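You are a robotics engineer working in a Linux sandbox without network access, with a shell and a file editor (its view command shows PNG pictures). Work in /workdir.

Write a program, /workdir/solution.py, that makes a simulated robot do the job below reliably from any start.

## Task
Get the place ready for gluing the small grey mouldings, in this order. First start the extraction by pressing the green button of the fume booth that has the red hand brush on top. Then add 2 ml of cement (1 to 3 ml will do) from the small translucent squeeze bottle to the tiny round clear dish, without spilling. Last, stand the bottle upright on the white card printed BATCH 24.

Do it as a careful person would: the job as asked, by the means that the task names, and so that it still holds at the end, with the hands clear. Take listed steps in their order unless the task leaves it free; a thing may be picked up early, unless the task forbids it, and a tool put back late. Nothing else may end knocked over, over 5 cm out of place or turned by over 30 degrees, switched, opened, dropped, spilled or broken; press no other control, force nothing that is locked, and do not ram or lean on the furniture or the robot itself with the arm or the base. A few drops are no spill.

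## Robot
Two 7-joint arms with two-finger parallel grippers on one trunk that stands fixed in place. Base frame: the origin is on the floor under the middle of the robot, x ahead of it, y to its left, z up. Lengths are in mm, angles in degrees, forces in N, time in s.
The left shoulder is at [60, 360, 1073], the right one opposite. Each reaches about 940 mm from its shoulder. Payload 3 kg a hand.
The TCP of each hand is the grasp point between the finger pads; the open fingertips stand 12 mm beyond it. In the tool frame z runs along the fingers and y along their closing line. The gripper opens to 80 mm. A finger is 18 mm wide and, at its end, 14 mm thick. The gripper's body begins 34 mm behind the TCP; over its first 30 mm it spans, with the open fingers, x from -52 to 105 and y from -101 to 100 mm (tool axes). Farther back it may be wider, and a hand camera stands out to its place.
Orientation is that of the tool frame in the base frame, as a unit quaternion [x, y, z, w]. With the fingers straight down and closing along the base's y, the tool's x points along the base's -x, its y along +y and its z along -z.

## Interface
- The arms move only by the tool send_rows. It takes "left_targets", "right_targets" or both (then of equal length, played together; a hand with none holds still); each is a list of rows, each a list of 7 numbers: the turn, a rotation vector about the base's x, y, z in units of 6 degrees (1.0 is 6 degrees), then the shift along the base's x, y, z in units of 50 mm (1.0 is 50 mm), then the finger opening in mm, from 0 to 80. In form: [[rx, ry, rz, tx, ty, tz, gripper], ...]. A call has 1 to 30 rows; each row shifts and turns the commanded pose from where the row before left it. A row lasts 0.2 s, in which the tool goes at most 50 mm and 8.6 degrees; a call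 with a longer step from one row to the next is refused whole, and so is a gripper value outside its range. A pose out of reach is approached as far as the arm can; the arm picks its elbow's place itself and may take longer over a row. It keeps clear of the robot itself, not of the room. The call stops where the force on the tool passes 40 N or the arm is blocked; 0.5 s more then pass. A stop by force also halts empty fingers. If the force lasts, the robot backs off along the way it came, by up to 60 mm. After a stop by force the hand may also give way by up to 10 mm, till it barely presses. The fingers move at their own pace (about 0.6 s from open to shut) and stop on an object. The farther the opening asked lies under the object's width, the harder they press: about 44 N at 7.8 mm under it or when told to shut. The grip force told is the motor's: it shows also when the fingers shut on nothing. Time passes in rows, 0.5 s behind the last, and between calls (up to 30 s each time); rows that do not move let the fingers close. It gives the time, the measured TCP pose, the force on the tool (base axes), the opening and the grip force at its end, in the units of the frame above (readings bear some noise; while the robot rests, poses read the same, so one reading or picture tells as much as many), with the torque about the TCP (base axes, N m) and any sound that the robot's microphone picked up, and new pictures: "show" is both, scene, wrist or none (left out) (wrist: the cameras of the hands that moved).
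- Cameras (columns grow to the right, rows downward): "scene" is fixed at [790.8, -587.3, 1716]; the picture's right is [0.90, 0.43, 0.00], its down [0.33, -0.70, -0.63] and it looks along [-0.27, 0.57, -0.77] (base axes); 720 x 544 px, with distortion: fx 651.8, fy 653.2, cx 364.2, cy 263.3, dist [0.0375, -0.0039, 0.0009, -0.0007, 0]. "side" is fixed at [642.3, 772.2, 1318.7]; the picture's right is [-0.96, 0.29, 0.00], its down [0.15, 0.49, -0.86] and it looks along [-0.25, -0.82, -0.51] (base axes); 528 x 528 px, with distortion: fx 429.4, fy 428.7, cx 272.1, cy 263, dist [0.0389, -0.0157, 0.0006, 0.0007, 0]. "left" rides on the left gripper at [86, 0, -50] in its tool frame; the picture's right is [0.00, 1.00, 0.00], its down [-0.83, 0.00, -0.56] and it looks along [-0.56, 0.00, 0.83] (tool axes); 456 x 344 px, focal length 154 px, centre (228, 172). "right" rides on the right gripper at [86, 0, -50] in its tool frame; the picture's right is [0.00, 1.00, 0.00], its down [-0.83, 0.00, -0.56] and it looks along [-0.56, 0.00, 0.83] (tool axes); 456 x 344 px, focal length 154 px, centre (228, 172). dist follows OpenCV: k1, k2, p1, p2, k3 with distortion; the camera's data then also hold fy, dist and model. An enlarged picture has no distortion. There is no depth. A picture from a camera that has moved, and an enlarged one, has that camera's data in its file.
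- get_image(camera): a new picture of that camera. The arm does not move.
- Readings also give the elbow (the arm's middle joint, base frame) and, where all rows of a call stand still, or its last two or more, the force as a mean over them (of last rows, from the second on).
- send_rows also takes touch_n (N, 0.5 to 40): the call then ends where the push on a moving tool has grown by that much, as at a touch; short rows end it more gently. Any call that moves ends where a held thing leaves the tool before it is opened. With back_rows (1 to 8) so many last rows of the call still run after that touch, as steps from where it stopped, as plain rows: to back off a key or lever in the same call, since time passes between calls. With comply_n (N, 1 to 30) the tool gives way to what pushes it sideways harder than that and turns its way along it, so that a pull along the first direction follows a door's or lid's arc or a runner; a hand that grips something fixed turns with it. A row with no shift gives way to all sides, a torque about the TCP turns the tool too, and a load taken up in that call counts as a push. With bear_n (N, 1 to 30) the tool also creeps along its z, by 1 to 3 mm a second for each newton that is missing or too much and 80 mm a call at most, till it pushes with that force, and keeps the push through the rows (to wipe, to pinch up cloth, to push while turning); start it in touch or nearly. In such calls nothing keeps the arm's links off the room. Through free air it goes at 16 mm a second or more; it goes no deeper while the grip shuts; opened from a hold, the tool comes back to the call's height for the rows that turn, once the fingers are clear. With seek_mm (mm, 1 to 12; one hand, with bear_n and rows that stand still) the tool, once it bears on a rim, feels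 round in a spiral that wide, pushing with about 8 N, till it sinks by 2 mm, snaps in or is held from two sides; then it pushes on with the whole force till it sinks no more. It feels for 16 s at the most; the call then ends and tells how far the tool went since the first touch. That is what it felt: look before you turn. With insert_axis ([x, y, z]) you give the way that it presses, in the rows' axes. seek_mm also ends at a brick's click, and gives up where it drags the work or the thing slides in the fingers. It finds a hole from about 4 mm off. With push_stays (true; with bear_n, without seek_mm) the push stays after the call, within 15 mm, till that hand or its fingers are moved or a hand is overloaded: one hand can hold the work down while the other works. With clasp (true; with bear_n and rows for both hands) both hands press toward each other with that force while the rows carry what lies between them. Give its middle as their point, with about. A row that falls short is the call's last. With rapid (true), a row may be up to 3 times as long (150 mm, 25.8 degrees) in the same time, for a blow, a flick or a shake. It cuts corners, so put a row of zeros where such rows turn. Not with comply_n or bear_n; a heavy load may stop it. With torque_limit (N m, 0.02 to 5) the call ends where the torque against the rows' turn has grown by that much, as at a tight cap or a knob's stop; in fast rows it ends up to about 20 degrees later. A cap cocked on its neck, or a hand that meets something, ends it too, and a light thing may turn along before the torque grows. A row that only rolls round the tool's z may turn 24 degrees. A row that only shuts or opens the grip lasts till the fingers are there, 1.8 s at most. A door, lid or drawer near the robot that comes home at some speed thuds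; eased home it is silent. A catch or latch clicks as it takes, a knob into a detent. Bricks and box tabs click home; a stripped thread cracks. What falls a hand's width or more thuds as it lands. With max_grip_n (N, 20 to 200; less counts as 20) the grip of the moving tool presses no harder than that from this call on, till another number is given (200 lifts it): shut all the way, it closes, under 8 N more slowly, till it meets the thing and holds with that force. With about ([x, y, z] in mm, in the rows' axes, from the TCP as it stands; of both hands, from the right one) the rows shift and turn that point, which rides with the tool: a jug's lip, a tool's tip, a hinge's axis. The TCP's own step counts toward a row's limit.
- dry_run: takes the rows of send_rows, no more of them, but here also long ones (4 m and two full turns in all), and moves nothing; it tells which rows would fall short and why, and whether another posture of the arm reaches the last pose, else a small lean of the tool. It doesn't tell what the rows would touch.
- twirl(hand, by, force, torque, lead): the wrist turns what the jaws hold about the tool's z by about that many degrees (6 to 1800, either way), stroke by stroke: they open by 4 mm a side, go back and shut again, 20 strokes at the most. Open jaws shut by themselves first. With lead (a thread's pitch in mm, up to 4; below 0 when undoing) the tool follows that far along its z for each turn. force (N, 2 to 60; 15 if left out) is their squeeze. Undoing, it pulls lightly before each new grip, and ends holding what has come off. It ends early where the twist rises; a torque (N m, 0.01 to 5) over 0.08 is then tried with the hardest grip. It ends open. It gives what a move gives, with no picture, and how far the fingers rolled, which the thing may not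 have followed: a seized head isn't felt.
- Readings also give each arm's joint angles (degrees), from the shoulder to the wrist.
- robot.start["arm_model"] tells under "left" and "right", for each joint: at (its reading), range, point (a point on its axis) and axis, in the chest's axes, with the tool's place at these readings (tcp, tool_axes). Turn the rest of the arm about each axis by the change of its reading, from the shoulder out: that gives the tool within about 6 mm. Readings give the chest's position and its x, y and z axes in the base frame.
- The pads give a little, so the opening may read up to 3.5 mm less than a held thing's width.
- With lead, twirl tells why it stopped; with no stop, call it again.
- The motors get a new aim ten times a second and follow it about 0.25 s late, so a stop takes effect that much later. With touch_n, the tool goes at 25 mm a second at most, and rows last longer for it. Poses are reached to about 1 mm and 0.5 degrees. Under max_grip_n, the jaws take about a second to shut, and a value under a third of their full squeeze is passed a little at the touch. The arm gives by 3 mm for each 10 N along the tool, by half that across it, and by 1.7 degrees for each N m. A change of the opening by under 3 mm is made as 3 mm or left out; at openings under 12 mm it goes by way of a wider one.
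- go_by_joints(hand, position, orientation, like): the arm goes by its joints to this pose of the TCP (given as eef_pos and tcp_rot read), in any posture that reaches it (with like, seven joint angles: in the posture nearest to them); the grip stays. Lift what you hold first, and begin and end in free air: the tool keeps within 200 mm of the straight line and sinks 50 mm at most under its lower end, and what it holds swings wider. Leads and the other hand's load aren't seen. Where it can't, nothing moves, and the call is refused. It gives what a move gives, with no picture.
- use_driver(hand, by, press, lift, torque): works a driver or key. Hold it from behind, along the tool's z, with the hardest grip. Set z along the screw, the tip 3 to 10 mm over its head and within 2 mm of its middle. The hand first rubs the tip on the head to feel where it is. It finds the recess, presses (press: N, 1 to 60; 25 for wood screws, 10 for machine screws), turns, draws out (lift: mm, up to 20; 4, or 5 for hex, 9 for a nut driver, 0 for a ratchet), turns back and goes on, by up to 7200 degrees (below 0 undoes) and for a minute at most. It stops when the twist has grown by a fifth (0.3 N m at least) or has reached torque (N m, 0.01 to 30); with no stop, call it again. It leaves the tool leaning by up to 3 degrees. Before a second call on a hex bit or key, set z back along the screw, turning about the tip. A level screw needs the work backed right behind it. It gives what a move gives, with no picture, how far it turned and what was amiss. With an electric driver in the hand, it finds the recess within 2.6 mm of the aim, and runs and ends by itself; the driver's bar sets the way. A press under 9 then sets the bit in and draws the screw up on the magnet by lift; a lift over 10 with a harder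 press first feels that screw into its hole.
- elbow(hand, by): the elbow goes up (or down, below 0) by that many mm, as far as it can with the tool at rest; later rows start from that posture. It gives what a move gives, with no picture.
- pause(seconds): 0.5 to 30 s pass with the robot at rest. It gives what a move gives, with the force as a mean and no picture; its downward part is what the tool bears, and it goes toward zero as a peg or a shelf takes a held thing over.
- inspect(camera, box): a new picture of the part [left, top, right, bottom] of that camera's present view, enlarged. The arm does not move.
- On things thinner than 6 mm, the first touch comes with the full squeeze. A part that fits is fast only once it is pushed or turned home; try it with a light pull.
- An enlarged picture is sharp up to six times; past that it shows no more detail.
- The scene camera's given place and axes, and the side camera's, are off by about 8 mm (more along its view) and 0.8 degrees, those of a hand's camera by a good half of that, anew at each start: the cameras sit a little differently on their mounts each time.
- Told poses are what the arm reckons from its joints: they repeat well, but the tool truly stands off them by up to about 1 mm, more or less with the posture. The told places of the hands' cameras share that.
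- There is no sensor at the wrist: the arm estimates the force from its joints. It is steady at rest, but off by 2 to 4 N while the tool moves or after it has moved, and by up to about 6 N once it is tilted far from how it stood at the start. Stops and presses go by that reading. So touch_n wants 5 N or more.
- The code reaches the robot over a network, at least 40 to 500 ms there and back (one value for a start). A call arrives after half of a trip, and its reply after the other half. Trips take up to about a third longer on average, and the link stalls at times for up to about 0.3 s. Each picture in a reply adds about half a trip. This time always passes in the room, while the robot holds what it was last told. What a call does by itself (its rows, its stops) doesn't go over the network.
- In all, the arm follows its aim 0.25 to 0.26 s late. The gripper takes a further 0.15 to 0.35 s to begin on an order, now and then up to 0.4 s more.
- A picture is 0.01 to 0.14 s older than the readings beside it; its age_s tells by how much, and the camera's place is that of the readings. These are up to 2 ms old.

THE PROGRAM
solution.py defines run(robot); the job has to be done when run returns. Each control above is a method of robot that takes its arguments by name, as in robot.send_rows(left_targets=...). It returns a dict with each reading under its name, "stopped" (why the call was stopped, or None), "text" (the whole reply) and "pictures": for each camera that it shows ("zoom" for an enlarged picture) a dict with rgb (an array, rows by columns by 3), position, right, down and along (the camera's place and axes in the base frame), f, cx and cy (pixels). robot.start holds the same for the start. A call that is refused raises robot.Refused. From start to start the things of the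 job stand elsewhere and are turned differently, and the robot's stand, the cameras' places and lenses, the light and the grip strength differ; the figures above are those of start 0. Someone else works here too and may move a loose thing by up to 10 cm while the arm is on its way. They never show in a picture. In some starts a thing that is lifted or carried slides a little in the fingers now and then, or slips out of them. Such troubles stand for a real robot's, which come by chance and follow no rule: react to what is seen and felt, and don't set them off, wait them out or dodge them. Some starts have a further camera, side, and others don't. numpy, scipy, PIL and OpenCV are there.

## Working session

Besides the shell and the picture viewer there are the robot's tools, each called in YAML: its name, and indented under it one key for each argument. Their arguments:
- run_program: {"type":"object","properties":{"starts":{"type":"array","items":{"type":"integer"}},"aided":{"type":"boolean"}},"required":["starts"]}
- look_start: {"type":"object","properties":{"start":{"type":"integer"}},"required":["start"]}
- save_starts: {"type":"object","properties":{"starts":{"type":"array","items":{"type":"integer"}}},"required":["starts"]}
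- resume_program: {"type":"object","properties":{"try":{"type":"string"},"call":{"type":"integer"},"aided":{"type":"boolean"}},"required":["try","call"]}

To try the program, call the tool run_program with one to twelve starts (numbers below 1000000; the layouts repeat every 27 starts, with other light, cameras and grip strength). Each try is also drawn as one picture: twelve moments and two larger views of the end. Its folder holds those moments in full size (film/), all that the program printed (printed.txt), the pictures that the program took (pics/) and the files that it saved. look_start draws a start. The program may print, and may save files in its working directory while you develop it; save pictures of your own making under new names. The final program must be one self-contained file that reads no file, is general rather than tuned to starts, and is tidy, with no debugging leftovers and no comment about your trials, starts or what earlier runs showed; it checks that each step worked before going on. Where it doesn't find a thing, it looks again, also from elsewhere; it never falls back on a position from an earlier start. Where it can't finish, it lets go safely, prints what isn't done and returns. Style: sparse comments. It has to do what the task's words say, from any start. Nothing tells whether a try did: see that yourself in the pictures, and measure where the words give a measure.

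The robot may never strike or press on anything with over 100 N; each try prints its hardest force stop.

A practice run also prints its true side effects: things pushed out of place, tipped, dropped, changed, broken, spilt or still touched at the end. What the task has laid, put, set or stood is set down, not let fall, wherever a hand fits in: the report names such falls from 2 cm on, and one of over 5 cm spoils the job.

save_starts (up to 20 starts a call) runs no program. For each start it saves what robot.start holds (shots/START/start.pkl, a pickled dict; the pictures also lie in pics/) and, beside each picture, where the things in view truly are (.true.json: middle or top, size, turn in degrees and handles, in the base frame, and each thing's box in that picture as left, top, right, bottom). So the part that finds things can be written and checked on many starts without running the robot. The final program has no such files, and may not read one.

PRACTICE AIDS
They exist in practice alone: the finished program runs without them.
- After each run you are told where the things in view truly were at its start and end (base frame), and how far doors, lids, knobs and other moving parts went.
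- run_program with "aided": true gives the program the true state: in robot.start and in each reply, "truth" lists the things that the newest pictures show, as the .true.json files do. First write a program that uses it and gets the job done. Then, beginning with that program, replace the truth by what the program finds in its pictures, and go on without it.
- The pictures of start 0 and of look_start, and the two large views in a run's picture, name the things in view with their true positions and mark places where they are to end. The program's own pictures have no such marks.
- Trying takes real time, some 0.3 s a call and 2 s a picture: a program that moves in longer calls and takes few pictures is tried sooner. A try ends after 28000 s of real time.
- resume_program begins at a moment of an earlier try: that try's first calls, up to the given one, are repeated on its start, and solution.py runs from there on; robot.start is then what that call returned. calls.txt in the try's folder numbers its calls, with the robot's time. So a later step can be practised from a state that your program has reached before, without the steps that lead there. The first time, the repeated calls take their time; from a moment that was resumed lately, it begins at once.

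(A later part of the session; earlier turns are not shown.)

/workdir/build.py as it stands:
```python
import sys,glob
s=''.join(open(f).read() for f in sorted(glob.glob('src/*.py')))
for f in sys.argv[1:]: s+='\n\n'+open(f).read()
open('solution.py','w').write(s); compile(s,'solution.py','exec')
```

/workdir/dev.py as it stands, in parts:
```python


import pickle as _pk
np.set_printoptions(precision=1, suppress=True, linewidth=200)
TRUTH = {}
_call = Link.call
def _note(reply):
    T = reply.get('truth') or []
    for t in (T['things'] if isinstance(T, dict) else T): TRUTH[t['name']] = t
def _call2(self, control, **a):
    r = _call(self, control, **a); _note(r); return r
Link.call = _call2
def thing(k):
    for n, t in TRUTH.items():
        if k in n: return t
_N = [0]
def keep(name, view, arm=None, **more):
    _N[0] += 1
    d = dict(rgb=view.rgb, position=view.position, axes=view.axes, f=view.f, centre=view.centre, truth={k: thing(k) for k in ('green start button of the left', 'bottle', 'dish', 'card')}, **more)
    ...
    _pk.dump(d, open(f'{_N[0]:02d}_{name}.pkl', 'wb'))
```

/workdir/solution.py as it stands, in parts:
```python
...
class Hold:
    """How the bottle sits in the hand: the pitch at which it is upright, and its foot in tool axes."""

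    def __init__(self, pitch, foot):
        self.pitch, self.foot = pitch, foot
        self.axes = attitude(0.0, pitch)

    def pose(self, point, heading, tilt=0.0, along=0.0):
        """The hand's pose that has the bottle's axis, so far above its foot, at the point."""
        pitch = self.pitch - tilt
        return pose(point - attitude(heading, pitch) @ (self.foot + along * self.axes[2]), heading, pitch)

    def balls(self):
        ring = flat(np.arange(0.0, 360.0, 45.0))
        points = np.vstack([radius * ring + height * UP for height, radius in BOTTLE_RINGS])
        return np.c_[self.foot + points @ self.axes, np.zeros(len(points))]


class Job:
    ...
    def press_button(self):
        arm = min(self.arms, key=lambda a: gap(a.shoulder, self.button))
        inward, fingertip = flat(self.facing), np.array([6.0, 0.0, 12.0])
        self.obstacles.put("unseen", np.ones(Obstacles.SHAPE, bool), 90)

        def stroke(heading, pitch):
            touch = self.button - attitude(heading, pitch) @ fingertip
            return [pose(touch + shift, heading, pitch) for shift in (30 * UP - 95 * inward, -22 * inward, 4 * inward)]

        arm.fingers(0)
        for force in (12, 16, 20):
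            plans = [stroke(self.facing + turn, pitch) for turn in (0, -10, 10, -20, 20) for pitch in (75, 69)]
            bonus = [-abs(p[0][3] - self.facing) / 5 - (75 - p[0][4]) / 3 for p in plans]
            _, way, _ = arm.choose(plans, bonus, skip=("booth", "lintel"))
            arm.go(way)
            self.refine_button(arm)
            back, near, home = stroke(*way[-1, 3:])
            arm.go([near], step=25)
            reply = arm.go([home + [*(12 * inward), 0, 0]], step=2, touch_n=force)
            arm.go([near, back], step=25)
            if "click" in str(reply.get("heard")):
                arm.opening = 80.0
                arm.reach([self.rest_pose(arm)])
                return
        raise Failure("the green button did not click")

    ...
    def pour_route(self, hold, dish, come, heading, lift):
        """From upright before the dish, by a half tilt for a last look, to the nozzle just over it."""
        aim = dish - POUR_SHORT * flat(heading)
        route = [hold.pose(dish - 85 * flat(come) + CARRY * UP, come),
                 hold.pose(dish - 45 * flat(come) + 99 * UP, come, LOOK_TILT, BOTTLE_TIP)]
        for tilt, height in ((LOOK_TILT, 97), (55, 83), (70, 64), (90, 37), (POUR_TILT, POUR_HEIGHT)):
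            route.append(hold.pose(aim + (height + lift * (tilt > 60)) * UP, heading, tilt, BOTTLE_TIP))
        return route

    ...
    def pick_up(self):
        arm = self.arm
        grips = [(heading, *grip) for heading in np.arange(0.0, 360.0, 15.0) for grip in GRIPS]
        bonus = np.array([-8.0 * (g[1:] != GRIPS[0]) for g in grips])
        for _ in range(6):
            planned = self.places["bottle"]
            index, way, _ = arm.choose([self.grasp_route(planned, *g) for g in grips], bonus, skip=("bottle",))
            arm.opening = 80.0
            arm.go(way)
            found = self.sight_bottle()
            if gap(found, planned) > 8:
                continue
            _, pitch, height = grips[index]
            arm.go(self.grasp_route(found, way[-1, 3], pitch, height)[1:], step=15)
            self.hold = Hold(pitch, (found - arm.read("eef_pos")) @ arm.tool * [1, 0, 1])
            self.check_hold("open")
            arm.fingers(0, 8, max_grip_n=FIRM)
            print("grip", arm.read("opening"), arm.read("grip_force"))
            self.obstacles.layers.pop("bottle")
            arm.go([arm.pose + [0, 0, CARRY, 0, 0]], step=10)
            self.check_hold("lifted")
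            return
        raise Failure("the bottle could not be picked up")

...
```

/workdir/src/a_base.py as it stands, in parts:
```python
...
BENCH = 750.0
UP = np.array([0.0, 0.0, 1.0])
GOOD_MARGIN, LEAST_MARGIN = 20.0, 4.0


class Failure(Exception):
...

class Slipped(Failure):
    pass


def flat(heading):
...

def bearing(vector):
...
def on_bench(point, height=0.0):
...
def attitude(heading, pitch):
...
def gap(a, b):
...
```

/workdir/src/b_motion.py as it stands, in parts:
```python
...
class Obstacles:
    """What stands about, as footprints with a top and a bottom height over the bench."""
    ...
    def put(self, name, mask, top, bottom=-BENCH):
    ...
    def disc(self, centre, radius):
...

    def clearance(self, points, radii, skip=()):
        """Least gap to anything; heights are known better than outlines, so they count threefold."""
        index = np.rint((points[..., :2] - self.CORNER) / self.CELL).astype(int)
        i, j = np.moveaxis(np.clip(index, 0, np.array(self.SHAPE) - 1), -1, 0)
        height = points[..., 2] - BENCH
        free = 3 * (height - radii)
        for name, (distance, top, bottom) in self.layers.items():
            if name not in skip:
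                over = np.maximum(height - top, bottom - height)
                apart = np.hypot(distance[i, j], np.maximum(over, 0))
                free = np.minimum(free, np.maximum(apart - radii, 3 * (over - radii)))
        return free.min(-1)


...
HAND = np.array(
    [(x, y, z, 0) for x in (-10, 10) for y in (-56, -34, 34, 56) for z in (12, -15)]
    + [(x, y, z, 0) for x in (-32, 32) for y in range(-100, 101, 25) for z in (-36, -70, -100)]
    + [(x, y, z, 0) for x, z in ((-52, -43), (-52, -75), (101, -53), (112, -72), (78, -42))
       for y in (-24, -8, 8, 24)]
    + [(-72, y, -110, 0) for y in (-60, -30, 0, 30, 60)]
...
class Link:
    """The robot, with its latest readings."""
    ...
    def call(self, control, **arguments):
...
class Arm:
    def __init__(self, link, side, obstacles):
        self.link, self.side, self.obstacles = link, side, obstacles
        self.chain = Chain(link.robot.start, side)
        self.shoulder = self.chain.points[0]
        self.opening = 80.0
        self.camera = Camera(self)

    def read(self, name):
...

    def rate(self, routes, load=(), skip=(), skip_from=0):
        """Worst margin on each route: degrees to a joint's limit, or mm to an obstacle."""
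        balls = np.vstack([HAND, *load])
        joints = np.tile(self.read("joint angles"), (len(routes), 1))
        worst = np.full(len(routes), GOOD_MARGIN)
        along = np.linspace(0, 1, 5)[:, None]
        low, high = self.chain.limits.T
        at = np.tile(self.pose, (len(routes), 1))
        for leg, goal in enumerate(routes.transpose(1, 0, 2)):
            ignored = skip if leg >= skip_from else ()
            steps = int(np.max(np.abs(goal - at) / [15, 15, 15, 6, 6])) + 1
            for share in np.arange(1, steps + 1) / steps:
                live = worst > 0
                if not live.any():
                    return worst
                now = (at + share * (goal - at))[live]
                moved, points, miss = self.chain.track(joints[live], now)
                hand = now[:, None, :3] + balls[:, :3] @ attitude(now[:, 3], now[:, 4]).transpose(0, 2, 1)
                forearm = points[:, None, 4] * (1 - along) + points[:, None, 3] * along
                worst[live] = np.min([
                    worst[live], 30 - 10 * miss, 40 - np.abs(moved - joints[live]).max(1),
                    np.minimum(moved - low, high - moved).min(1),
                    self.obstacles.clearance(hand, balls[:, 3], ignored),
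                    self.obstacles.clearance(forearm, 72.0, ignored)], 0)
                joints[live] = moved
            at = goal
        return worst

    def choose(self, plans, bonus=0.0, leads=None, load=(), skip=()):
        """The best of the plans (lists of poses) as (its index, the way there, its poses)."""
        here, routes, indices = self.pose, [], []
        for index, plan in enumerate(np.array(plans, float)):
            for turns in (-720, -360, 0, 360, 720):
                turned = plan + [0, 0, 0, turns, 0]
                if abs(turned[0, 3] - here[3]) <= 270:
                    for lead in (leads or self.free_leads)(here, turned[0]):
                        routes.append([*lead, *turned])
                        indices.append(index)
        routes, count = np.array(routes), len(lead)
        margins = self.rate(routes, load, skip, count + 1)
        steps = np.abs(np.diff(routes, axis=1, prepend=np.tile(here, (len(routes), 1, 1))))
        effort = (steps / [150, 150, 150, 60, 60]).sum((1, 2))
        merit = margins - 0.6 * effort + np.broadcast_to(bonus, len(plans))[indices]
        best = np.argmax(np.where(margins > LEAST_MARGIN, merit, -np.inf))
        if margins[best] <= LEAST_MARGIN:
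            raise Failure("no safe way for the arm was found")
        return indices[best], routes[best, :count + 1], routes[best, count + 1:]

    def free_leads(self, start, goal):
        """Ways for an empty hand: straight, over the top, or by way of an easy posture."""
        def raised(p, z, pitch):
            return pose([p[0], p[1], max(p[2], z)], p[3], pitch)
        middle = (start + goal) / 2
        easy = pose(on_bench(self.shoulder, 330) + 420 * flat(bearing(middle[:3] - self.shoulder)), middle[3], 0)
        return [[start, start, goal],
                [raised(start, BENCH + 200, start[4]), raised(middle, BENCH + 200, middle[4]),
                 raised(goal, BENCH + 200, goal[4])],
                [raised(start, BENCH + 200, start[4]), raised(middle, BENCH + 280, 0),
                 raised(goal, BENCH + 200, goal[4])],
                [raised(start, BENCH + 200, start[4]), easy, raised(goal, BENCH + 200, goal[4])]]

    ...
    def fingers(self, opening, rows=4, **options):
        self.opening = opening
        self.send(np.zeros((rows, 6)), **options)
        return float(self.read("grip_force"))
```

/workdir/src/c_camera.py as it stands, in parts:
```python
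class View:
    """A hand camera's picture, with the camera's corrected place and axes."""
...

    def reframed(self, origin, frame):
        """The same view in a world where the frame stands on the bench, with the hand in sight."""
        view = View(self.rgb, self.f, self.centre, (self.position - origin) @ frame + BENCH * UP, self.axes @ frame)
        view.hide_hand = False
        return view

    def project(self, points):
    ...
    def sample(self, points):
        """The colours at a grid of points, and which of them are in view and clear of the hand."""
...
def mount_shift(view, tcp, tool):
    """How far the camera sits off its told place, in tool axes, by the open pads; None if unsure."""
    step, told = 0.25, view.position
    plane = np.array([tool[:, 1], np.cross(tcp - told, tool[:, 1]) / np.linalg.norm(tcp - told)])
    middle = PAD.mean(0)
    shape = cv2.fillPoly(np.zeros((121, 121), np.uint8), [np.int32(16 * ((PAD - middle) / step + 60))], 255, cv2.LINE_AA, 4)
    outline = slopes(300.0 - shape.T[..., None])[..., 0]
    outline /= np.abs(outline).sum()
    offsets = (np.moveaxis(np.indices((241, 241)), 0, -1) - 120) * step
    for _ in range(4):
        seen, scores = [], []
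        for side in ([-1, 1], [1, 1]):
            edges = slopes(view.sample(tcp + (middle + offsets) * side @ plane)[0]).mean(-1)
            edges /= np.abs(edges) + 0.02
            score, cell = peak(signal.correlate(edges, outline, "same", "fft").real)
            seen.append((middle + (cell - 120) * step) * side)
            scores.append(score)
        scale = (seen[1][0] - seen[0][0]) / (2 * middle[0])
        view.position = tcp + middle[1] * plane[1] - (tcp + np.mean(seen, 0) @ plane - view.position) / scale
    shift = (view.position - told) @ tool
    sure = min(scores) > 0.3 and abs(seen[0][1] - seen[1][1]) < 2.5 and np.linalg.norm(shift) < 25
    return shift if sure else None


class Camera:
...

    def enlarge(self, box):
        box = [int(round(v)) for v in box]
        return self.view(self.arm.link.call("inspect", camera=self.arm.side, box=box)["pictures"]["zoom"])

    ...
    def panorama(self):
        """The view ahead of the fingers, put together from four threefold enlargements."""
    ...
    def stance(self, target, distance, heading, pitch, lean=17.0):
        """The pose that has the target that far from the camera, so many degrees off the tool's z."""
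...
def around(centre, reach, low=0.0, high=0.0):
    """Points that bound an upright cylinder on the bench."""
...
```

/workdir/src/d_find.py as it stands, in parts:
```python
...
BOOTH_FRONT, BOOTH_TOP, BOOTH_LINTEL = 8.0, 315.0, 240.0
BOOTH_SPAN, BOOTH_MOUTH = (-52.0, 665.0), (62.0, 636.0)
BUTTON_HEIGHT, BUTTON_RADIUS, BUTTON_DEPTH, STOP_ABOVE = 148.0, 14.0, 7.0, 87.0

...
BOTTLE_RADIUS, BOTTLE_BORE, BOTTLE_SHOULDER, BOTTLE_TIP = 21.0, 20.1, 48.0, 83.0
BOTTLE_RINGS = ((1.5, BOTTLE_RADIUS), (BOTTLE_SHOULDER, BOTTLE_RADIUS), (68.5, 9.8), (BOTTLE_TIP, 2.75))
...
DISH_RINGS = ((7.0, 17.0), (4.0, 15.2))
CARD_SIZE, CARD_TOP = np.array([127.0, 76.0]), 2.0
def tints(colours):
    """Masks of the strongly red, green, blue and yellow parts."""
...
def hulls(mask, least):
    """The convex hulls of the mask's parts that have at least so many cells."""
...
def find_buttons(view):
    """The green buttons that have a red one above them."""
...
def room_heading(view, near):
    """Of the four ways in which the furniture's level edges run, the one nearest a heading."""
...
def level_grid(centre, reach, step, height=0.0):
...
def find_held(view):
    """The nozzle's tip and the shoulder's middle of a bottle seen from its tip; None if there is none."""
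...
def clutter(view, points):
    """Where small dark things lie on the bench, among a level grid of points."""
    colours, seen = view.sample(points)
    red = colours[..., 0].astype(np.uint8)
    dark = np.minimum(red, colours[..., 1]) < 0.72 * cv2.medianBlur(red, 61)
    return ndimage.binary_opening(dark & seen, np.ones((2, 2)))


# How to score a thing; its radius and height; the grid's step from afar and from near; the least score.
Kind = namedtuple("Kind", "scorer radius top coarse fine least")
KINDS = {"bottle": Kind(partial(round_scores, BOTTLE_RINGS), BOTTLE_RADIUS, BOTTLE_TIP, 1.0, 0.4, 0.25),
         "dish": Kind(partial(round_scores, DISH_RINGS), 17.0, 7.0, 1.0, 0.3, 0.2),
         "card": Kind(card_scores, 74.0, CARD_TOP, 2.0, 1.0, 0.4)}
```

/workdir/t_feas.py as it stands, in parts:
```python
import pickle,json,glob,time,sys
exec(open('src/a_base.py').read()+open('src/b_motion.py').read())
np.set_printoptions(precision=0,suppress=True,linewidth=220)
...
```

View /workdir/view/a.png

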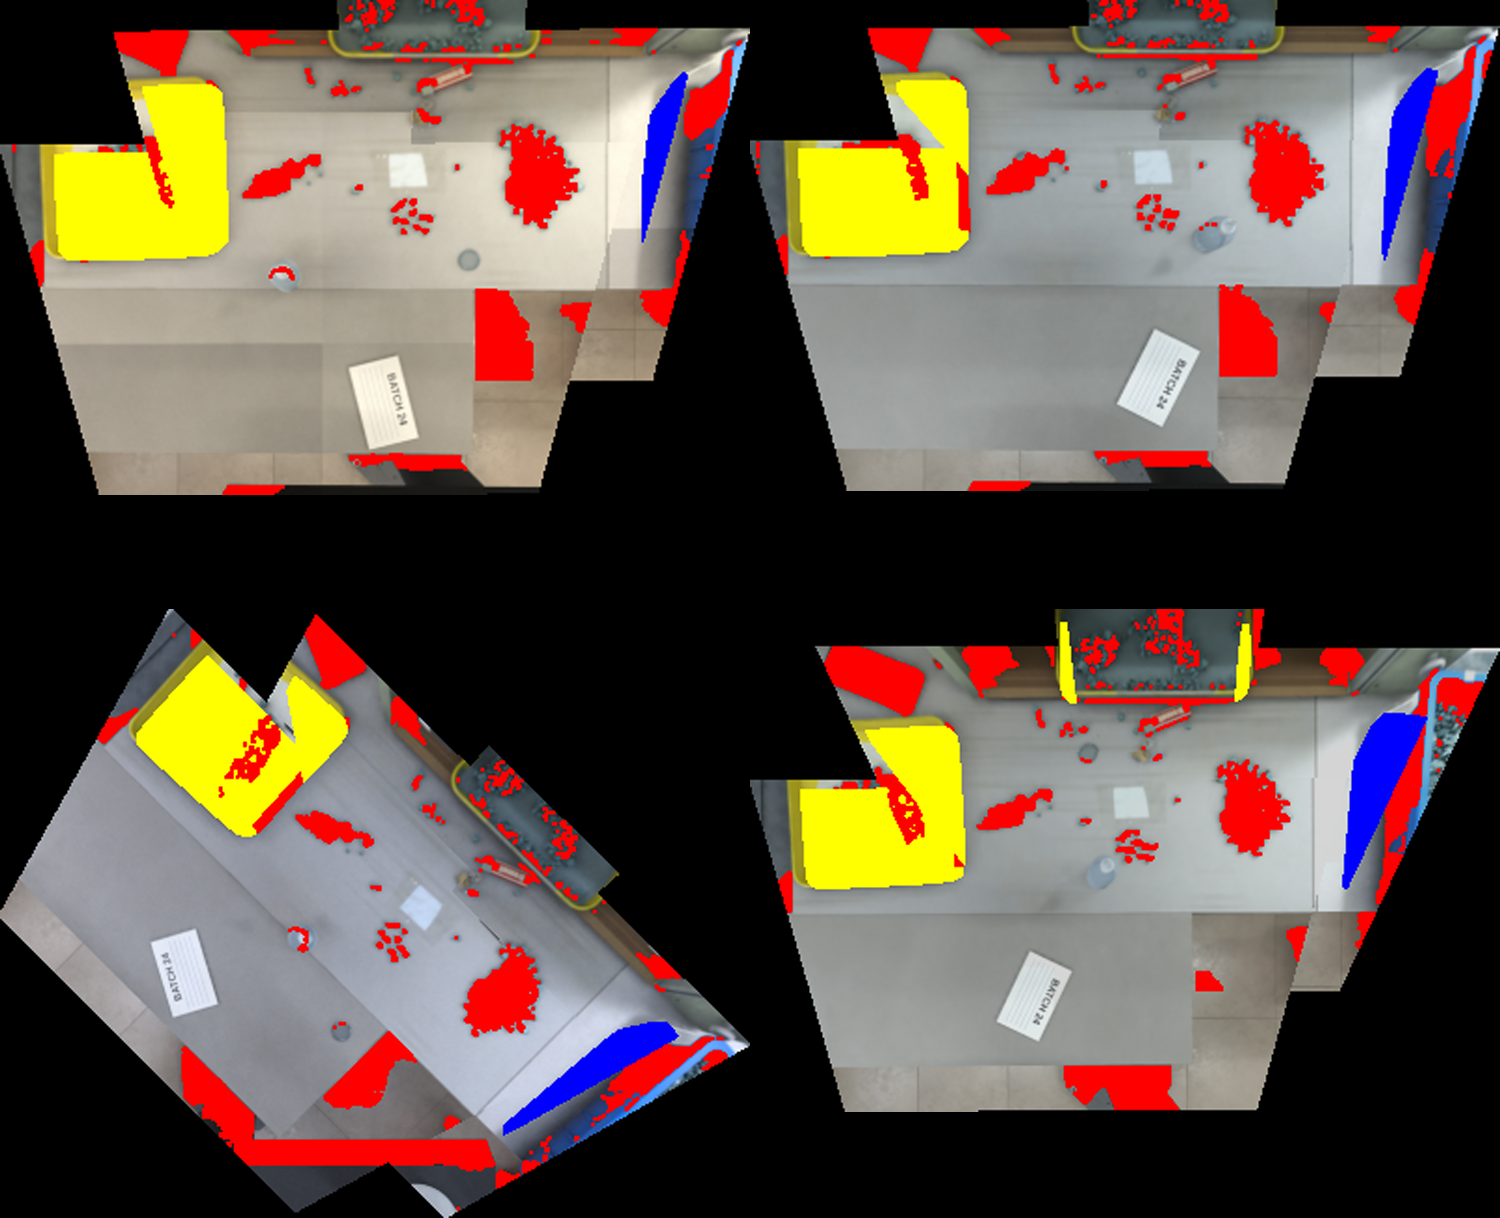

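```bash
cd /workdir && python - <<'EOF'
s=open('src/d_find.py').read()
s=s.replace('''    dark = np.minimum(red, colours[..., 1]) < 0.72 * cv2.medianBlur(red, 61)
    return ndimage.binary_opening(dark & seen, np.ones((2, 2)))''','''    dark = (red < 0.76 * cv2.medianBlur(red, 61)) | tints(colours)["red"]
    return ndimage.binary_opening(dark & seen, np.ones((2, 2)))''')
s=s.replace('2.0, 1.0, 0.4)}','2.0, 1.0, 0.45)}')
open('src/d_find.py','w').write(s)
s=open('src/b_motion.py').read()
s=s.replace('''        self.opening = 80.0
        self.camera''','''        self.opening, self.hold = OPEN, None
        self.camera''')
s=s.replace('def rate(self, routes, load=(), skip=(), skip_from=0):','def rate(self, routes, skip, skip_from):')
s=s.replace('balls = np.vstack([HAND, *load])','balls = np.vstack([HAND, self.hold.balls()]) if self.hold else HAND')
s=s.replace('leads=None, load=(), skip=()):','leads=None, skip=()):').replace('self.rate(routes, load, skip, count + 1)','self.rate(routes, skip, count + 1)')
s=s.replace('"""Ways for an empty hand: straight','"""Ways through free air: straight')
s=s.replace('''            raise Failure("no safe way''','''            raise NoWay("no safe way''')
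open('src/b_motion.py','w').write(s)
s=open('src/a_base.py').read()
s=s.replace('GOOD_MARGIN, LEAST_MARGIN = 20.0, 4.0\n','GOOD_MARGIN, LEAST_MARGIN = 20.0, 4.0\nOPEN, SHUT = 80.0, 0.0\n')
s=s.replace('class Slipped(Failure):','class NoWay(Failure):\n    pass\n\n\nclass Slipped(Failure):')
open('src/a_base.py','w').write(s)
s=open('src/c_camera.py').read()
s=s.replace('''    def enlarge(self, box):''','''    def calibrate(self):
        """Correct the camera's place on the hand, if the open pads stand out from what is behind them."""
        tcp, tool = self.arm.read("eef_pos"), self.arm.tool
        shift = mount_shift(self.look([tcp - 75 * tool[:, 1], tcp + 75 * tool[:, 1]]), tcp, tool)
        if shift is not None:
            self.offset = self.offset + shift
        return shift is not None

    def enlarge(self, box):''')
open('src/c_camera.py','w').write(s)
EOF
cat > src/e_job.py <<'EOF'


GRIPS = ((66.0, 38.0), (63.0, 41.0))  # the hand's pitch, and the TCP's height on the bottle
CARRY, FIRM = 20.0, 20.0  # the foot's height on the way; the grip's force
LOOK_TILT, POUR_TILT, POUR_HEIGHT, POUR_SHORT = 38.0, 106.0, 18.5, 10.0
ML_PER_NEWTON, ML_ON_TILTING, ENOUGH_ML = 0.118, 0.1, 1.4
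HEADINGS = np.arange(0.0, 360.0, 15.0)


class Hold:
    """How the bottle sits in the hand: the pitch at which it is upright, and its foot in tool axes."""

    def __init__(self, pitch, foot):
        self.pitch, self.foot = pitch, foot
        self.axes = attitude(0.0, pitch)
        self.tip = foot + BOTTLE_TIP * self.axes[2]

    def pose(self, point, heading, tilt=0.0, along=0.0):
        """The hand's pose that has the bottle's axis, so far above its foot, at the point."""
        pitch = self.pitch - tilt
        return pose(point - attitude(heading, pitch) @ (self.foot + along * self.axes[2]), heading, pitch)

    def balls(self):
        ring = flat(np.arange(0.0, 360.0, 45.0))
        points = np.vstack([radius * ring + height * UP for height, radius in BOTTLE_RINGS])
        return np.c_[self.foot + points @ self.axes, np.zeros(len(points))]

    def measured(self, arm):
        """The hold as the camera shows it now; None if it shows no bottle."""
        tcp, tool = arm.read("eef_pos"), arm.tool
        view = arm.camera.look(tcp + 1.2 * self.balls()[:, :3] @ tool.T)
        found = find_held(view.reframed(tcp + tool @ self.foot, tool @ self.axes.T))
        if found is None:
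            return None
        tip, shoulder = (self.foot + (point - BENCH * UP) @ self.axes for point in found)
        axis = (tip - shoulder) * [1, 0, 1]
        axis /= np.linalg.norm(axis)
        return Hold(np.degrees(np.arctan2(axis[0], -axis[2])), tip - BOTTLE_TIP * axis)

    def shift_to(self, other):
        return max(np.linalg.norm(other.foot - self.foot), np.linalg.norm(other.tip - self.tip))


def grasp_route(point, heading, pitch, height):
    grip = on_bench(point, height)
    return [pose(grip - back * flat(heading) + up * UP, heading, pitch) for back, up in ((100, 40), (36, 22), (0, 0))]


def pour_route(hold, dish, come, heading, lift):
    """From upright before the dish, by a half tilt for a last look, to the nozzle just over it."""
    aim = dish - POUR_SHORT * flat(heading)
    route = [hold.pose(dish - 85 * flat(come) + CARRY * UP, come),
             hold.pose(dish - 45 * flat(come) + 99 * UP, come, LOOK_TILT, BOTTLE_TIP)]
    for tilt, height in ((LOOK_TILT, 97), (55, 83), (70, 64), (90, 37), (POUR_TILT, POUR_HEIGHT)):
        route.append(hold.pose(aim + (height + lift * (tilt > 60)) * UP, heading, tilt, BOTTLE_TIP))
    return route


def set_route(hold, point, heading, tilt):
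    """From before the point to just over it; a bottle that leans a little rights itself."""
    foot = point + BOTTLE_RADIUS * np.sin(np.radians(tilt)) * UP
    return [hold.pose(foot - back * flat(heading) + up * UP, heading, tilt) for back, up in ((80, CARRY), (0, CARRY), (0, 5))]


def carry_leads(start, goal):
    """Ways with the bottle low over the bench: straight, swerving, or a little higher."""
    middle = (start + goal) / 2
    shifts = [np.zeros(3), 25 * UP] + [size * flat(a) for a in (0.0, 90.0, 180.0, 270.0) for size in (70, 150)]
    return [[middle + [*shift, 0, 0], goal] for shift in shifts]


class Job:
    def __init__(self, robot):
        self.link, self.obstacles = Link(robot), Obstacles()
        self.arms = [Arm(self.link, side, self.obstacles) for side in ("right", "left")]
        cells, shoulder = self.obstacles.cells, self.arms[1].shoulder
        self.obstacles.put("robot", (cells[..., 0] < shoulder[0] + 100) & (np.abs(cells[..., 1]) < shoulder[1] + 100), 390)
        self.obstacles.put("unseen", np.ones(Obstacles.SHAPE, bool), 90)
        self.arm, self.places = self.arms[0], {}
        self.button = self.facing = self.eased = None
        self.given = 0.0

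    def rest(self, arm, turn=0.0, pitch=0.0):
        arm.reach([pose([400, np.copysign(470, arm.shoulder[1]), BENCH + 460], 180 + turn, pitch)])

    # The extraction

    def start_extraction(self):
        for arm in self.arms:
            self.calibrate(arm)
        self.find_booth()
        self.press_button()

    def calibrate(self, arm):
        for turn, pitch in ((0, -35), (30, -35), (-30, -25), (0, 0)):
            self.rest(arm, turn, pitch)
            if arm.camera.calibrate():
                return
        print(f"The {arm.side} hand's camera is used at its told place.")

    def booth_point(self, ahead, left, height=0.0):
        return on_bench(self.button + ahead * flat(self.facing) + left * flat(self.facing + 90), height)

    def booth_cells(self):
        return [(self.obstacles.cells - self.button[:2]) @ flat(self.facing + a)[:2] for a in (0, 90)]

    def map_booth(self):
        ahead, left = self.booth_cells()
        plan = (ahead > BOOTH_FRONT) & (left > BOOTH_SPAN[0]) & (left < BOOTH_SPAN[1])
        mouth = (ahead < 150) & (left > BOOTH_MOUTH[0]) & (left < BOOTH_MOUTH[1])
        self.obstacles.put("booth", plan & ~mouth, BOOTH_TOP)
        self.obstacles.put("lintel", plan, BOOTH_TOP, BOOTH_LINTEL)
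        self.obstacles.put("sill", plan, 24)

    def find_booth(self):
        right, left = self.arms
        for arm, turn in ((right, 0), (right, -55), (right, -25), (left, 0), (left, 55), (right, 30), (right, -85)):
            self.rest(arm, turn, -35)
            view = arm.camera.look()
            for self.button in find_buttons(view):
                self.facing = room_heading(view, bearing(self.button))
                if self.sight_button(arm, 60) and self.brush_on_top(arm):
                    return self.map_booth()
        raise Failure("no booth with a green button and a red brush on top was found")

    def sight_button(self, arm, reach):
        view = arm.camera.look([self.button + (STOP_ABOVE + reach) * UP, self.button - reach * UP])
        for point in find_buttons(view):
            if gap(point, self.button) < 2 * reach:
                self.button = point - BUTTON_DEPTH * flat(self.facing)
                return True
        return False

    def brush_on_top(self, arm):
        step = 2.0
        top = level_grid(self.booth_point(340, np.mean(BOOTH_SPAN)), 300, step, BOOTH_TOP + 50)
        colours, _ = arm.camera.look(top[::50, ::50].reshape(-1, 3)).sample(top)
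        return tints(colours)["red"].sum() * step ** 2 > 1500

    def press_button(self):
        self.arm = arm = min(self.arms, key=lambda a: gap(a.shoulder, self.button))
        inward, fingertip = flat(self.facing), np.array([6.0, 0.0, 12.0])

        def stroke(heading, pitch):
            touch = self.button - attitude(heading, pitch) @ fingertip
            return [pose(touch + shift, heading, pitch) for shift in (30 * UP - 95 * inward, -22 * inward, 4 * inward)]

        arm.fingers(SHUT)
        for force in (12, 16, 20):
            options = [(turn, pitch) for turn in (0, -10, 10, -20, 20) for pitch in (75, 69)]
            bonus = [-abs(turn) / 5 - (75 - pitch) / 3 for turn, pitch in options]
            _, way, _ = arm.choose([stroke(self.facing + turn, pitch) for turn, pitch in options], bonus, skip=("booth", "lintel"))
            arm.go(way)
            if not self.sight_button(arm, 40):
                self.find_booth()
                continue
            self.map_booth()
            back, near, home = stroke(*way[-1, 3:])
            arm.go([near], step=25)
            reply = arm.go([home + [*(12 * inward), 0, 0]], step=2, touch_n=force)
            arm.go([near, back], step=25)
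            if "click" in str(reply.get("heard")):
                arm.opening = OPEN
                return self.rest(arm)
        raise Failure("the green button did not click")

    # Finding the things on the bench

    def survey(self, stations):
        """Views down on the bench from places before the booth, given as (ahead, left)."""
        arm, views = self.arm, []
        options = [(turn, pitch) for turn in (0, -20, 20, -50, 50) for pitch in (17, 5)]
        for station in stations:
            target = self.booth_point(*station)
            try:
                arm.reach([arm.camera.stance(target, 450, self.facing + 180 + turn, pitch) for turn, pitch in options],
                          bonus=[-abs(turn) / 5 - (17 - pitch) / 3 for turn, pitch in options])
            except NoWay:
                continue
            views.append(arm.camera.panorama())
        return views

    def map_bench(self, views):
        def level(height):
            return np.dstack([self.obstacles.cells, np.full(Obstacles.SHAPE, BENCH + height)])

        ahead, left = self.booth_cells()
        known = (ahead > -80) & (left > BOOTH_MOUTH[0]) & (left < BOOTH_MOUTH[1])
        for name, tint, top in (("tray", "yellow", 28), ("bin", "blue", 85)):
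            samples = [view.sample(level(top)) for view in views]
            self.obstacles.put(name, hulls(np.any([tints(c)[tint] & seen for c, seen in samples], 0), 60), top)
        known |= np.any([seen for _, seen in samples], 0)
        self.obstacles.put("unseen", ~ndimage.binary_dilation(known, iterations=8), 90)
        self.obstacles.put("clutter", np.any([clutter(view, level(6)) for view in views], 0), 12)

    def guesses(self, name, views):
        """The likeliest places for the thing in the views, the best first."""
        kind, middle, reach = KINDS[name], self.booth_point(*BENCH_MIDDLE), 420
        grid = level_grid(middle, reach, kind.coarse)
        scores = np.array([kind.scorer(view, middle, reach, kind.coarse) for view in views])
        scores = (scores.max(0) + scores.sum(0) / np.maximum(sum(view.sample(grid)[1] for view in views), 1)) / 2
        scores[self.obstacles.covered(grid, ("tray", "bin", "sill", "bottle"))] = 0
        for _ in range(kind.guesses):
            guess = grid[np.unravel_index(np.argmax(scores), scores.shape)]
            scores[np.linalg.norm(grid - guess, axis=-1) < kind.radius + 10] = 0
            yield guess

    def search(self, name, views=None):
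        """Find the thing anywhere on the bench: from high up, then close over each likely place."""
        arm, kind = self.arm, KINDS[name]
        self.forget(name)
        options = [(heading, pitch) for heading in HEADINGS[::2] for pitch in (30, 12)]
        for stations in STATIONS:
            views = views or self.survey(stations)
            for guess in self.guesses(name, views) if views else ():
                try:
                    arm.reach([arm.camera.stance(guess, 200 + kind.top, *option) for option in options])
                except NoWay:
                    continue
                if self.sight(name, guess):
                    return
            views = None
        raise Failure(f"the {name} was not found")

    def sight(self, name, near, base=0.0):
        """Look for the thing near a point, from where the hand is, and note its place."""
        kind = KINDS[name]
        view = self.arm.camera.look(around(near, kind.radius + 18, base, base + kind.top))
        score, place = best_place(kind.scorer, view.reframed(on_bench([0, 0], base), np.eye(3)), near, kind.radius + 45, kind.fine)
        if score > kind.least:
            self.places[name] = place
            self.obstacles.layers.pop("lost " + name, None)
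            self.obstacles.put(name, self.obstacles.disc(place, kind.radius + 2) & (name != "card"), kind.top + 1)
        return score > kind.least

    def forget(self, name):
        """Rise clear of whatever stands on the bench, as the thing may be anywhere."""
        here = self.arm.pose
        self.obstacles.layers.pop(name, None)
        if here[2] < BENCH + 150:
            goals = [pose(on_bench(here, 150) - back * flat(self.facing), *here[3:]) for back in (0, 50, 100)]
            self.arm.reach(goals, bonus=[0, -5, -10], leads=lambda start, goal: [[(start + goal) / 2]])
        self.obstacles.put("lost " + name, np.ones(Obstacles.SHAPE, bool), KINDS[name].top + 3)

    def still_there(self, name, tolerance):
        """Whether the thing is seen where it was; if not, its new place is found."""
        expected = self.places[name]
        if not self.sight(name, expected):
            self.search(name)
            return False
        return gap(self.places[name], expected) <= tolerance

    # Handling the bottle

    def with_bottle(self, action):
        """Take the bottle if need be and do the action; after a slip, find the bottle and go on."""
        for _ in range(4):
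            try:
                if not self.arm.hold:
                    self.pick_up()
                return action()
            except Slipped:
                self.let_go()
                self.search("bottle")
        raise Failure("the bottle kept slipping")

    def let_go(self):
        self.arm.hold = None
        self.arm.fingers(OPEN, 5)

    def check_hold(self):
        """Note how the bottle sits in the hand, and give how far it has shifted there."""
        arm = self.arm
        hold = arm.hold.measured(arm) or arm.hold.measured(arm)
        if hold is None or abs(arm.read("opening") - 2 * BOTTLE_RADIUS) > 5:
            raise Slipped("the bottle is not in the fingers")
        shift, arm.hold = arm.hold.shift_to(hold), hold
        return shift

    def pick_up(self):
        arm = self.arm
        grips = [(heading, *grip) for heading in HEADINGS for grip in GRIPS]
        bonus = [-8.0 * (grip[1:] != GRIPS[0]) for grip in grips]
        for _ in range(5):
            index, way, _ = arm.choose([grasp_route(self.places["bottle"], *grip) for grip in grips], bonus, skip=("bottle",))
            arm.go(way)
            if not self.still_there("bottle", 8):
                continue
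            place = self.places["bottle"]
            route = grasp_route(place, way[-1, 3], *grips[index][1:])
            arm.go(route[1:], step=15)
            planned = Hold(route[-1][4], (place - arm.read("eef_pos")) @ arm.tool)
            seen = planned.measured(arm)
            if seen is None or planned.shift_to(seen) > 7:
                arm.go(route[1::-1], step=15)
                continue
            arm.hold = planned
            self.obstacles.layers.pop("bottle")
            arm.fingers(SHUT, 8, max_grip_n=FIRM)
            self.eased = self.eased or self.gauge_grip()
            arm.go([arm.pose + [0, 0, CARRY, 0, 0]], step=10)
            return self.check_hold()
        raise Failure("the bottle could not be picked up")

    def gauge_grip(self):
        """While the bottle stands, find the opening that eases the grip by one squeeze's worth."""
        arm, depth, tried = self.arm, 2.6, []
        width = float(arm.read("opening"))
        for wanted in (7, 7, 7, 13, 13):
            eased = arm.fingers(width - depth, 5)
            firm = arm.fingers(SHUT, 8)
            if abs(firm - eased - wanted) < 1.5:
                return width - depth
            if firm - eased > 3 and eased > 5:
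                tried.append((abs(firm - eased - 7), width - depth))
            depth *= np.clip((firm - wanted) / max(eased, 1), 0.5, 2)
        if not tried:
            raise Failure("the grip on the bottle can't be varied")
        return min(tried)[1]

    def add_cement(self):
        self.arm = min(self.arms, key=lambda a: gap(a.shoulder, self.booth_point(*BENCH_MIDDLE)))
        views = self.survey(STATIONS[0])
        if not views:
            raise Failure("the bench could not be looked over")
        self.map_bench(views)
        for name in KINDS:
            self.search(name, views)
        self.with_bottle(self.pour)

    def pour(self):
        arm = self.arm
        options = [(heading + swing, heading, lift) for heading in HEADINGS for swing in (0, -35, 35) for lift in (0, 7)]
        bonus = [-abs(come - heading) / 12 - lift for come, heading, lift in options]
        for _ in range(6):
            if self.given >= ENOUGH_ML:
                return
            index, way, rest = arm.choose([pour_route(arm.hold, self.places["dish"], *o) for o in options], bonus, carry_leads)
            arm.go(way, step=25, turn=6)
            arm.go(rest[:2], step=15, turn=5)
            if not self.still_there("dish", 6) or self.check_hold() > 4:
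                continue
            route = pour_route(arm.hold, self.places["dish"], way[-1, 3], rest[-1, 3], options[index][2])
            arm.go(route[2:], step=10, turn=4)
            self.squeeze()
            arm.go(route[-2::-1], step=10, turn=5)
        raise Failure(f"only about {self.given:.1f} ml were added")

    def squeeze(self):
        """Each easing lets air into the bottle, and each squeeze drives out cement by its force."""
        arm = self.arm
        self.given += ML_ON_TILTING
        for _ in range(4):
            eased = arm.fingers(self.eased, 5)
            arm.fingers(SHUT, 1)
            self.link.call("pause", seconds=4.5)
            rise = float(arm.read("grip_force")) - eased
            if rise < 2:
                self.eased += 0.4
            else:
                self.given += ML_PER_NEWTON * rise
            if self.given >= ENOUGH_ML:
                return

    def stand_bottle(self):
        for _ in range(3):
            self.with_bottle(partial(self.set_down, "card"))
            if gap(self.places["bottle"], self.places["card"]) < 15:
                return self.rest(self.arm)
        raise Failure("the bottle did not stay on the middle of the card")

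    def set_down(self, name):
        arm, top = self.arm, CARD_TOP
        options = [(heading, tilt) for heading in HEADINGS for tilt in (0, 5, 10)]
        self.check_hold()
        for _ in range(5):
            plans = [set_route(arm.hold, self.places[name] + top * UP, *option) for option in options]
            index, way, _ = arm.choose(plans, [-1.5 * tilt for _, tilt in options], carry_leads)
            arm.go(way, step=25, turn=6)
            if self.still_there(name, 8) and self.check_hold() < 4:
                break
        else:
            raise Failure(f"the {name} did not stay in its place")
        point, heading = self.places[name], way[-1, 3]
        _, over, near = set_route(arm.hold, point + top * UP, heading, options[index][1])
        arm.go([over, near], step=15)
        for force in (7, 12):
            arm.go([near - [0, 0, 7, 0, 0]], step=1, touch_n=force)
            if arm.pose[2] < near[2] - 3:
                break
        self.let_go()
        arm.go([arm.pose + [*(up * UP - back * flat(heading)), 0, 0] for back, up in ((36, 22), (100, 40))], step=15)
        if not self.sight("bottle", point, top):
            self.search("bottle")

    def give_up(self):
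        """Stand the bottle down if it is held, and take the hand away."""
        arm = self.arm
        try:
            if arm.hold:
                self.places["old place"] = self.places["bottle"]
                self.set_down("card")
            self.rest(arm)
        except Failure as failure:
            print(f"The hand could not be taken away: {failure}.")


def run(robot):
    job = Job(robot)
    steps = [("starting the extraction", job.start_extraction), ("adding the cement", job.add_cement),
             ("standing the bottle on the card", job.stand_bottle)]
    for index, (_, step) in enumerate(steps):
        try:
            step()
        except Failure as failure:
            print(f"Not done: {', '.join(name for name, _ in steps[index:])}; {failure}.")
            return job.give_up()
    print(f"Done: the extraction is on, about {job.given:.1f} ml were added, and the bottle stands on the card.")
EOF
python - <<'EOF'
s=open('/workdir/src/d_find.py').read()
a=s.index('# How to score a thing')
s=s[:a]+'''# How to score a thing; its radius and height; the grid's step from afar and from near; the least
# score from near; how many places are worth a look.
Kind = namedtuple("Kind", "scorer radius top coarse fine least guesses")
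KINDS = {"bottle": Kind(partial(round_scores, BOTTLE_RINGS), BOTTLE_RADIUS, BOTTLE_TIP, 1.0, 0.4, 0.25, 3),
         "card": Kind(card_scores, 74.0, CARD_TOP, 2.0, 1.0, 0.45, 2),
         "dish": Kind(partial(round_scores, DISH_RINGS), 17.0, 7.0, 1.0, 0.3, 0.2, 12)}
'''
s=s.replace('''BUTTON_HEIGHT, BUTTON_RADIUS,''','''BENCH_MIDDLE = (-300.0, 450.0)
STATIONS = (((-390, 540), (-220, 370)), ((-250, 620), (-400, 330)), ((-170, 500), (-420, 720), (-300, 200)))
BUTTON_HEIGHT, BUTTON_RADIUS,''',1)
open('/workdir/src/d_find.py','w').write(s)
s=open('/workdir/src/b_motion.py').read()
s=s.replace('''    def clearance(self, points, radii, skip=()):
        """Least gap to anything; heights are known better than outlines, so they count threefold."""
        index = np.rint((points[..., :2] - self.CORNER) / self.CELL).astype(int)
        i, j = np.moveaxis(np.clip(index, 0, np.array(self.SHAPE) - 1), -1, 0)
''','''    def index(self, points):
        index = np.rint((points[..., :2] - self.CORNER) / self.CELL).astype(int)
        return tuple(np.moveaxis(np.clip(index, 0, np.array(self.SHAPE) - 1), -1, 0))

    def covered(self, points, names):
        return np.any([self.layers[name][0][self.index(points)] == 0 for name in names if name in self.layers], 0)

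    def clearance(self, points, radii, skip=()):
        """Least gap to anything; heights are known better than outlines, so they count threefold."""
        i, j = self.index(points)
''')
open('/workdir/src/b_motion.py','w').write(s)
s=open('/workdir/src/c_camera.py').read()
s=s.replace('''    def reframed(self, origin, frame):
        """The same view in a world where the frame stands on the bench, with the hand in sight."""
        view = View(self.rgb, self.f, self.centre, (self.position - origin) @ frame + BENCH * UP, self.axes @ frame)
        view.hide_hand = False
        return view
''','''    def reframed(self, origin, frame, hide_hand=True):
        """The same view in a world where the frame stands on the bench."""
        view = View(self.rgb, self.f, self.centre, (self.position - origin) @ frame + BENCH * UP, self.axes @ frame)
        view.hide_hand = hide_hand
        return view
''')
open('/workdir/src/c_camera.py','w').write(s)
s=open('/workdir/src/e_job.py').read()
s=s.replace("tool @ self.axes.T))","tool @ self.axes.T, hide_hand=False))")
open('/workdir/src/e_job.py','w').write(s)
EOF
cat > x4.py <<'EOF'
# logging wrappers round the real program (works aided or not)
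LOG=[]
def _t(s): return f"{s.link.state['time']:.0f}"
_look=Camera.look
def look(s,points=None): s.last=v=_look(s,points); return v
Camera.look=look
_bp=best_place
def best_place(*a):
    r=_bp(*a); _bp.last=r; return r
_sight=Job.sight
def sight(s,name,near,base=0.):
    ok=_sight(s,name,near,base); sc,p=_bp.last; t=thing(name); keep(name,s.arm.camera.last,s.arm,near=near,score=sc,place=p)
    print(f"{_t(s)} {name[0]}{'' if ok else ' NO'} {sc:.2f}", f"e{gap(p,t['centre']):.1f}" if t else p[:2], f"d{gap(p,near):.0f}" if gap(p,near)>6 else '',end='| '); return ok
Job.sight=sight
_meas=Hold.measured
def measured(s,arm):
    h=_meas(s,arm); keep('hold',arm.camera.last,arm,hold=(s.pitch,s.foot))
    print('h NO' if h is None else f"h{s.shift_to(h):.1f}"+(f" p{h.pitch:.0f} {h.foot}" if s.shift_to(h)>2.5 else ''),end='| '); return h
Hold.measured=measured
_surv=Job.survey
def survey(s,st):
    vs=_surv(s,st); [keep('survey',v,s.arm) for v in vs]; print('survey',end='| '); return vs
Job.survey=survey
_fing=Arm.fingers
def fingers(s,o,rows=4,**k):
    f=_fing(s,o,rows,**k)
    if s.hold and rows>1: print(f'{f:.1f}' if o==0 else f'({o:.1f}:{f:.1f})',end=' ')
    return f
Arm.fingers=fingers
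_sq=Job.squeeze
def squeeze(s):
    a=s.arm; z=lambda n:keep(n,a.camera.look(around(s.places['dish'],22,high=22)),a,place=s.places['dish'])
    print('\nSQ',end=' '); z('pour'); _sq(s); z('poured'); print(f"{a.read('grip_force')} given {s.given:.2f}",end='| ')
Job.squeeze=squeeze
_go=Arm.go
def go(s,route,step=40.,turn=7.,**k):
    if step==15 and turn==5: keep('before',s.camera.look(around(JOB[0].places['dish'],24,high=7)),s,place=JOB[0].places['dish'])
    try: r=_go(s,route,step,turn,**k)
    except Failure as f: print('EXC',f,s.pose,s.read('opening'),end='| '); raise
    if step==10 and turn==5: keep('afterwards',s.camera.look(around(JOB[0].places['dish'],24,high=7)),s,place=JOB[0].places['dish'])
    if step==1: print('touch' if r['stopped'] else 'notouch',f"{s.pose[2]-route[0][2]-2:.1f}",end='| ')
    return r
Arm.go=go
JOB=[]; _init=Job.__init__
def init(s,robot): _note(robot.start); _init(s,robot); JOB.append(s)
Job.__init__=init
_cal=Camera.calibrate
def calibrate(s):
    o=s.offset; ok=_cal(s)
    if not ok: print('CAL NO',end='| '); keep('pads',s.last,s.arm)
    return ok
Camera.calibrate=calibrate
EOF
python build.py dev.py x4.py && python -m pyflakes solution.py 2>/dev/null | head
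```

```text
(no output)
```

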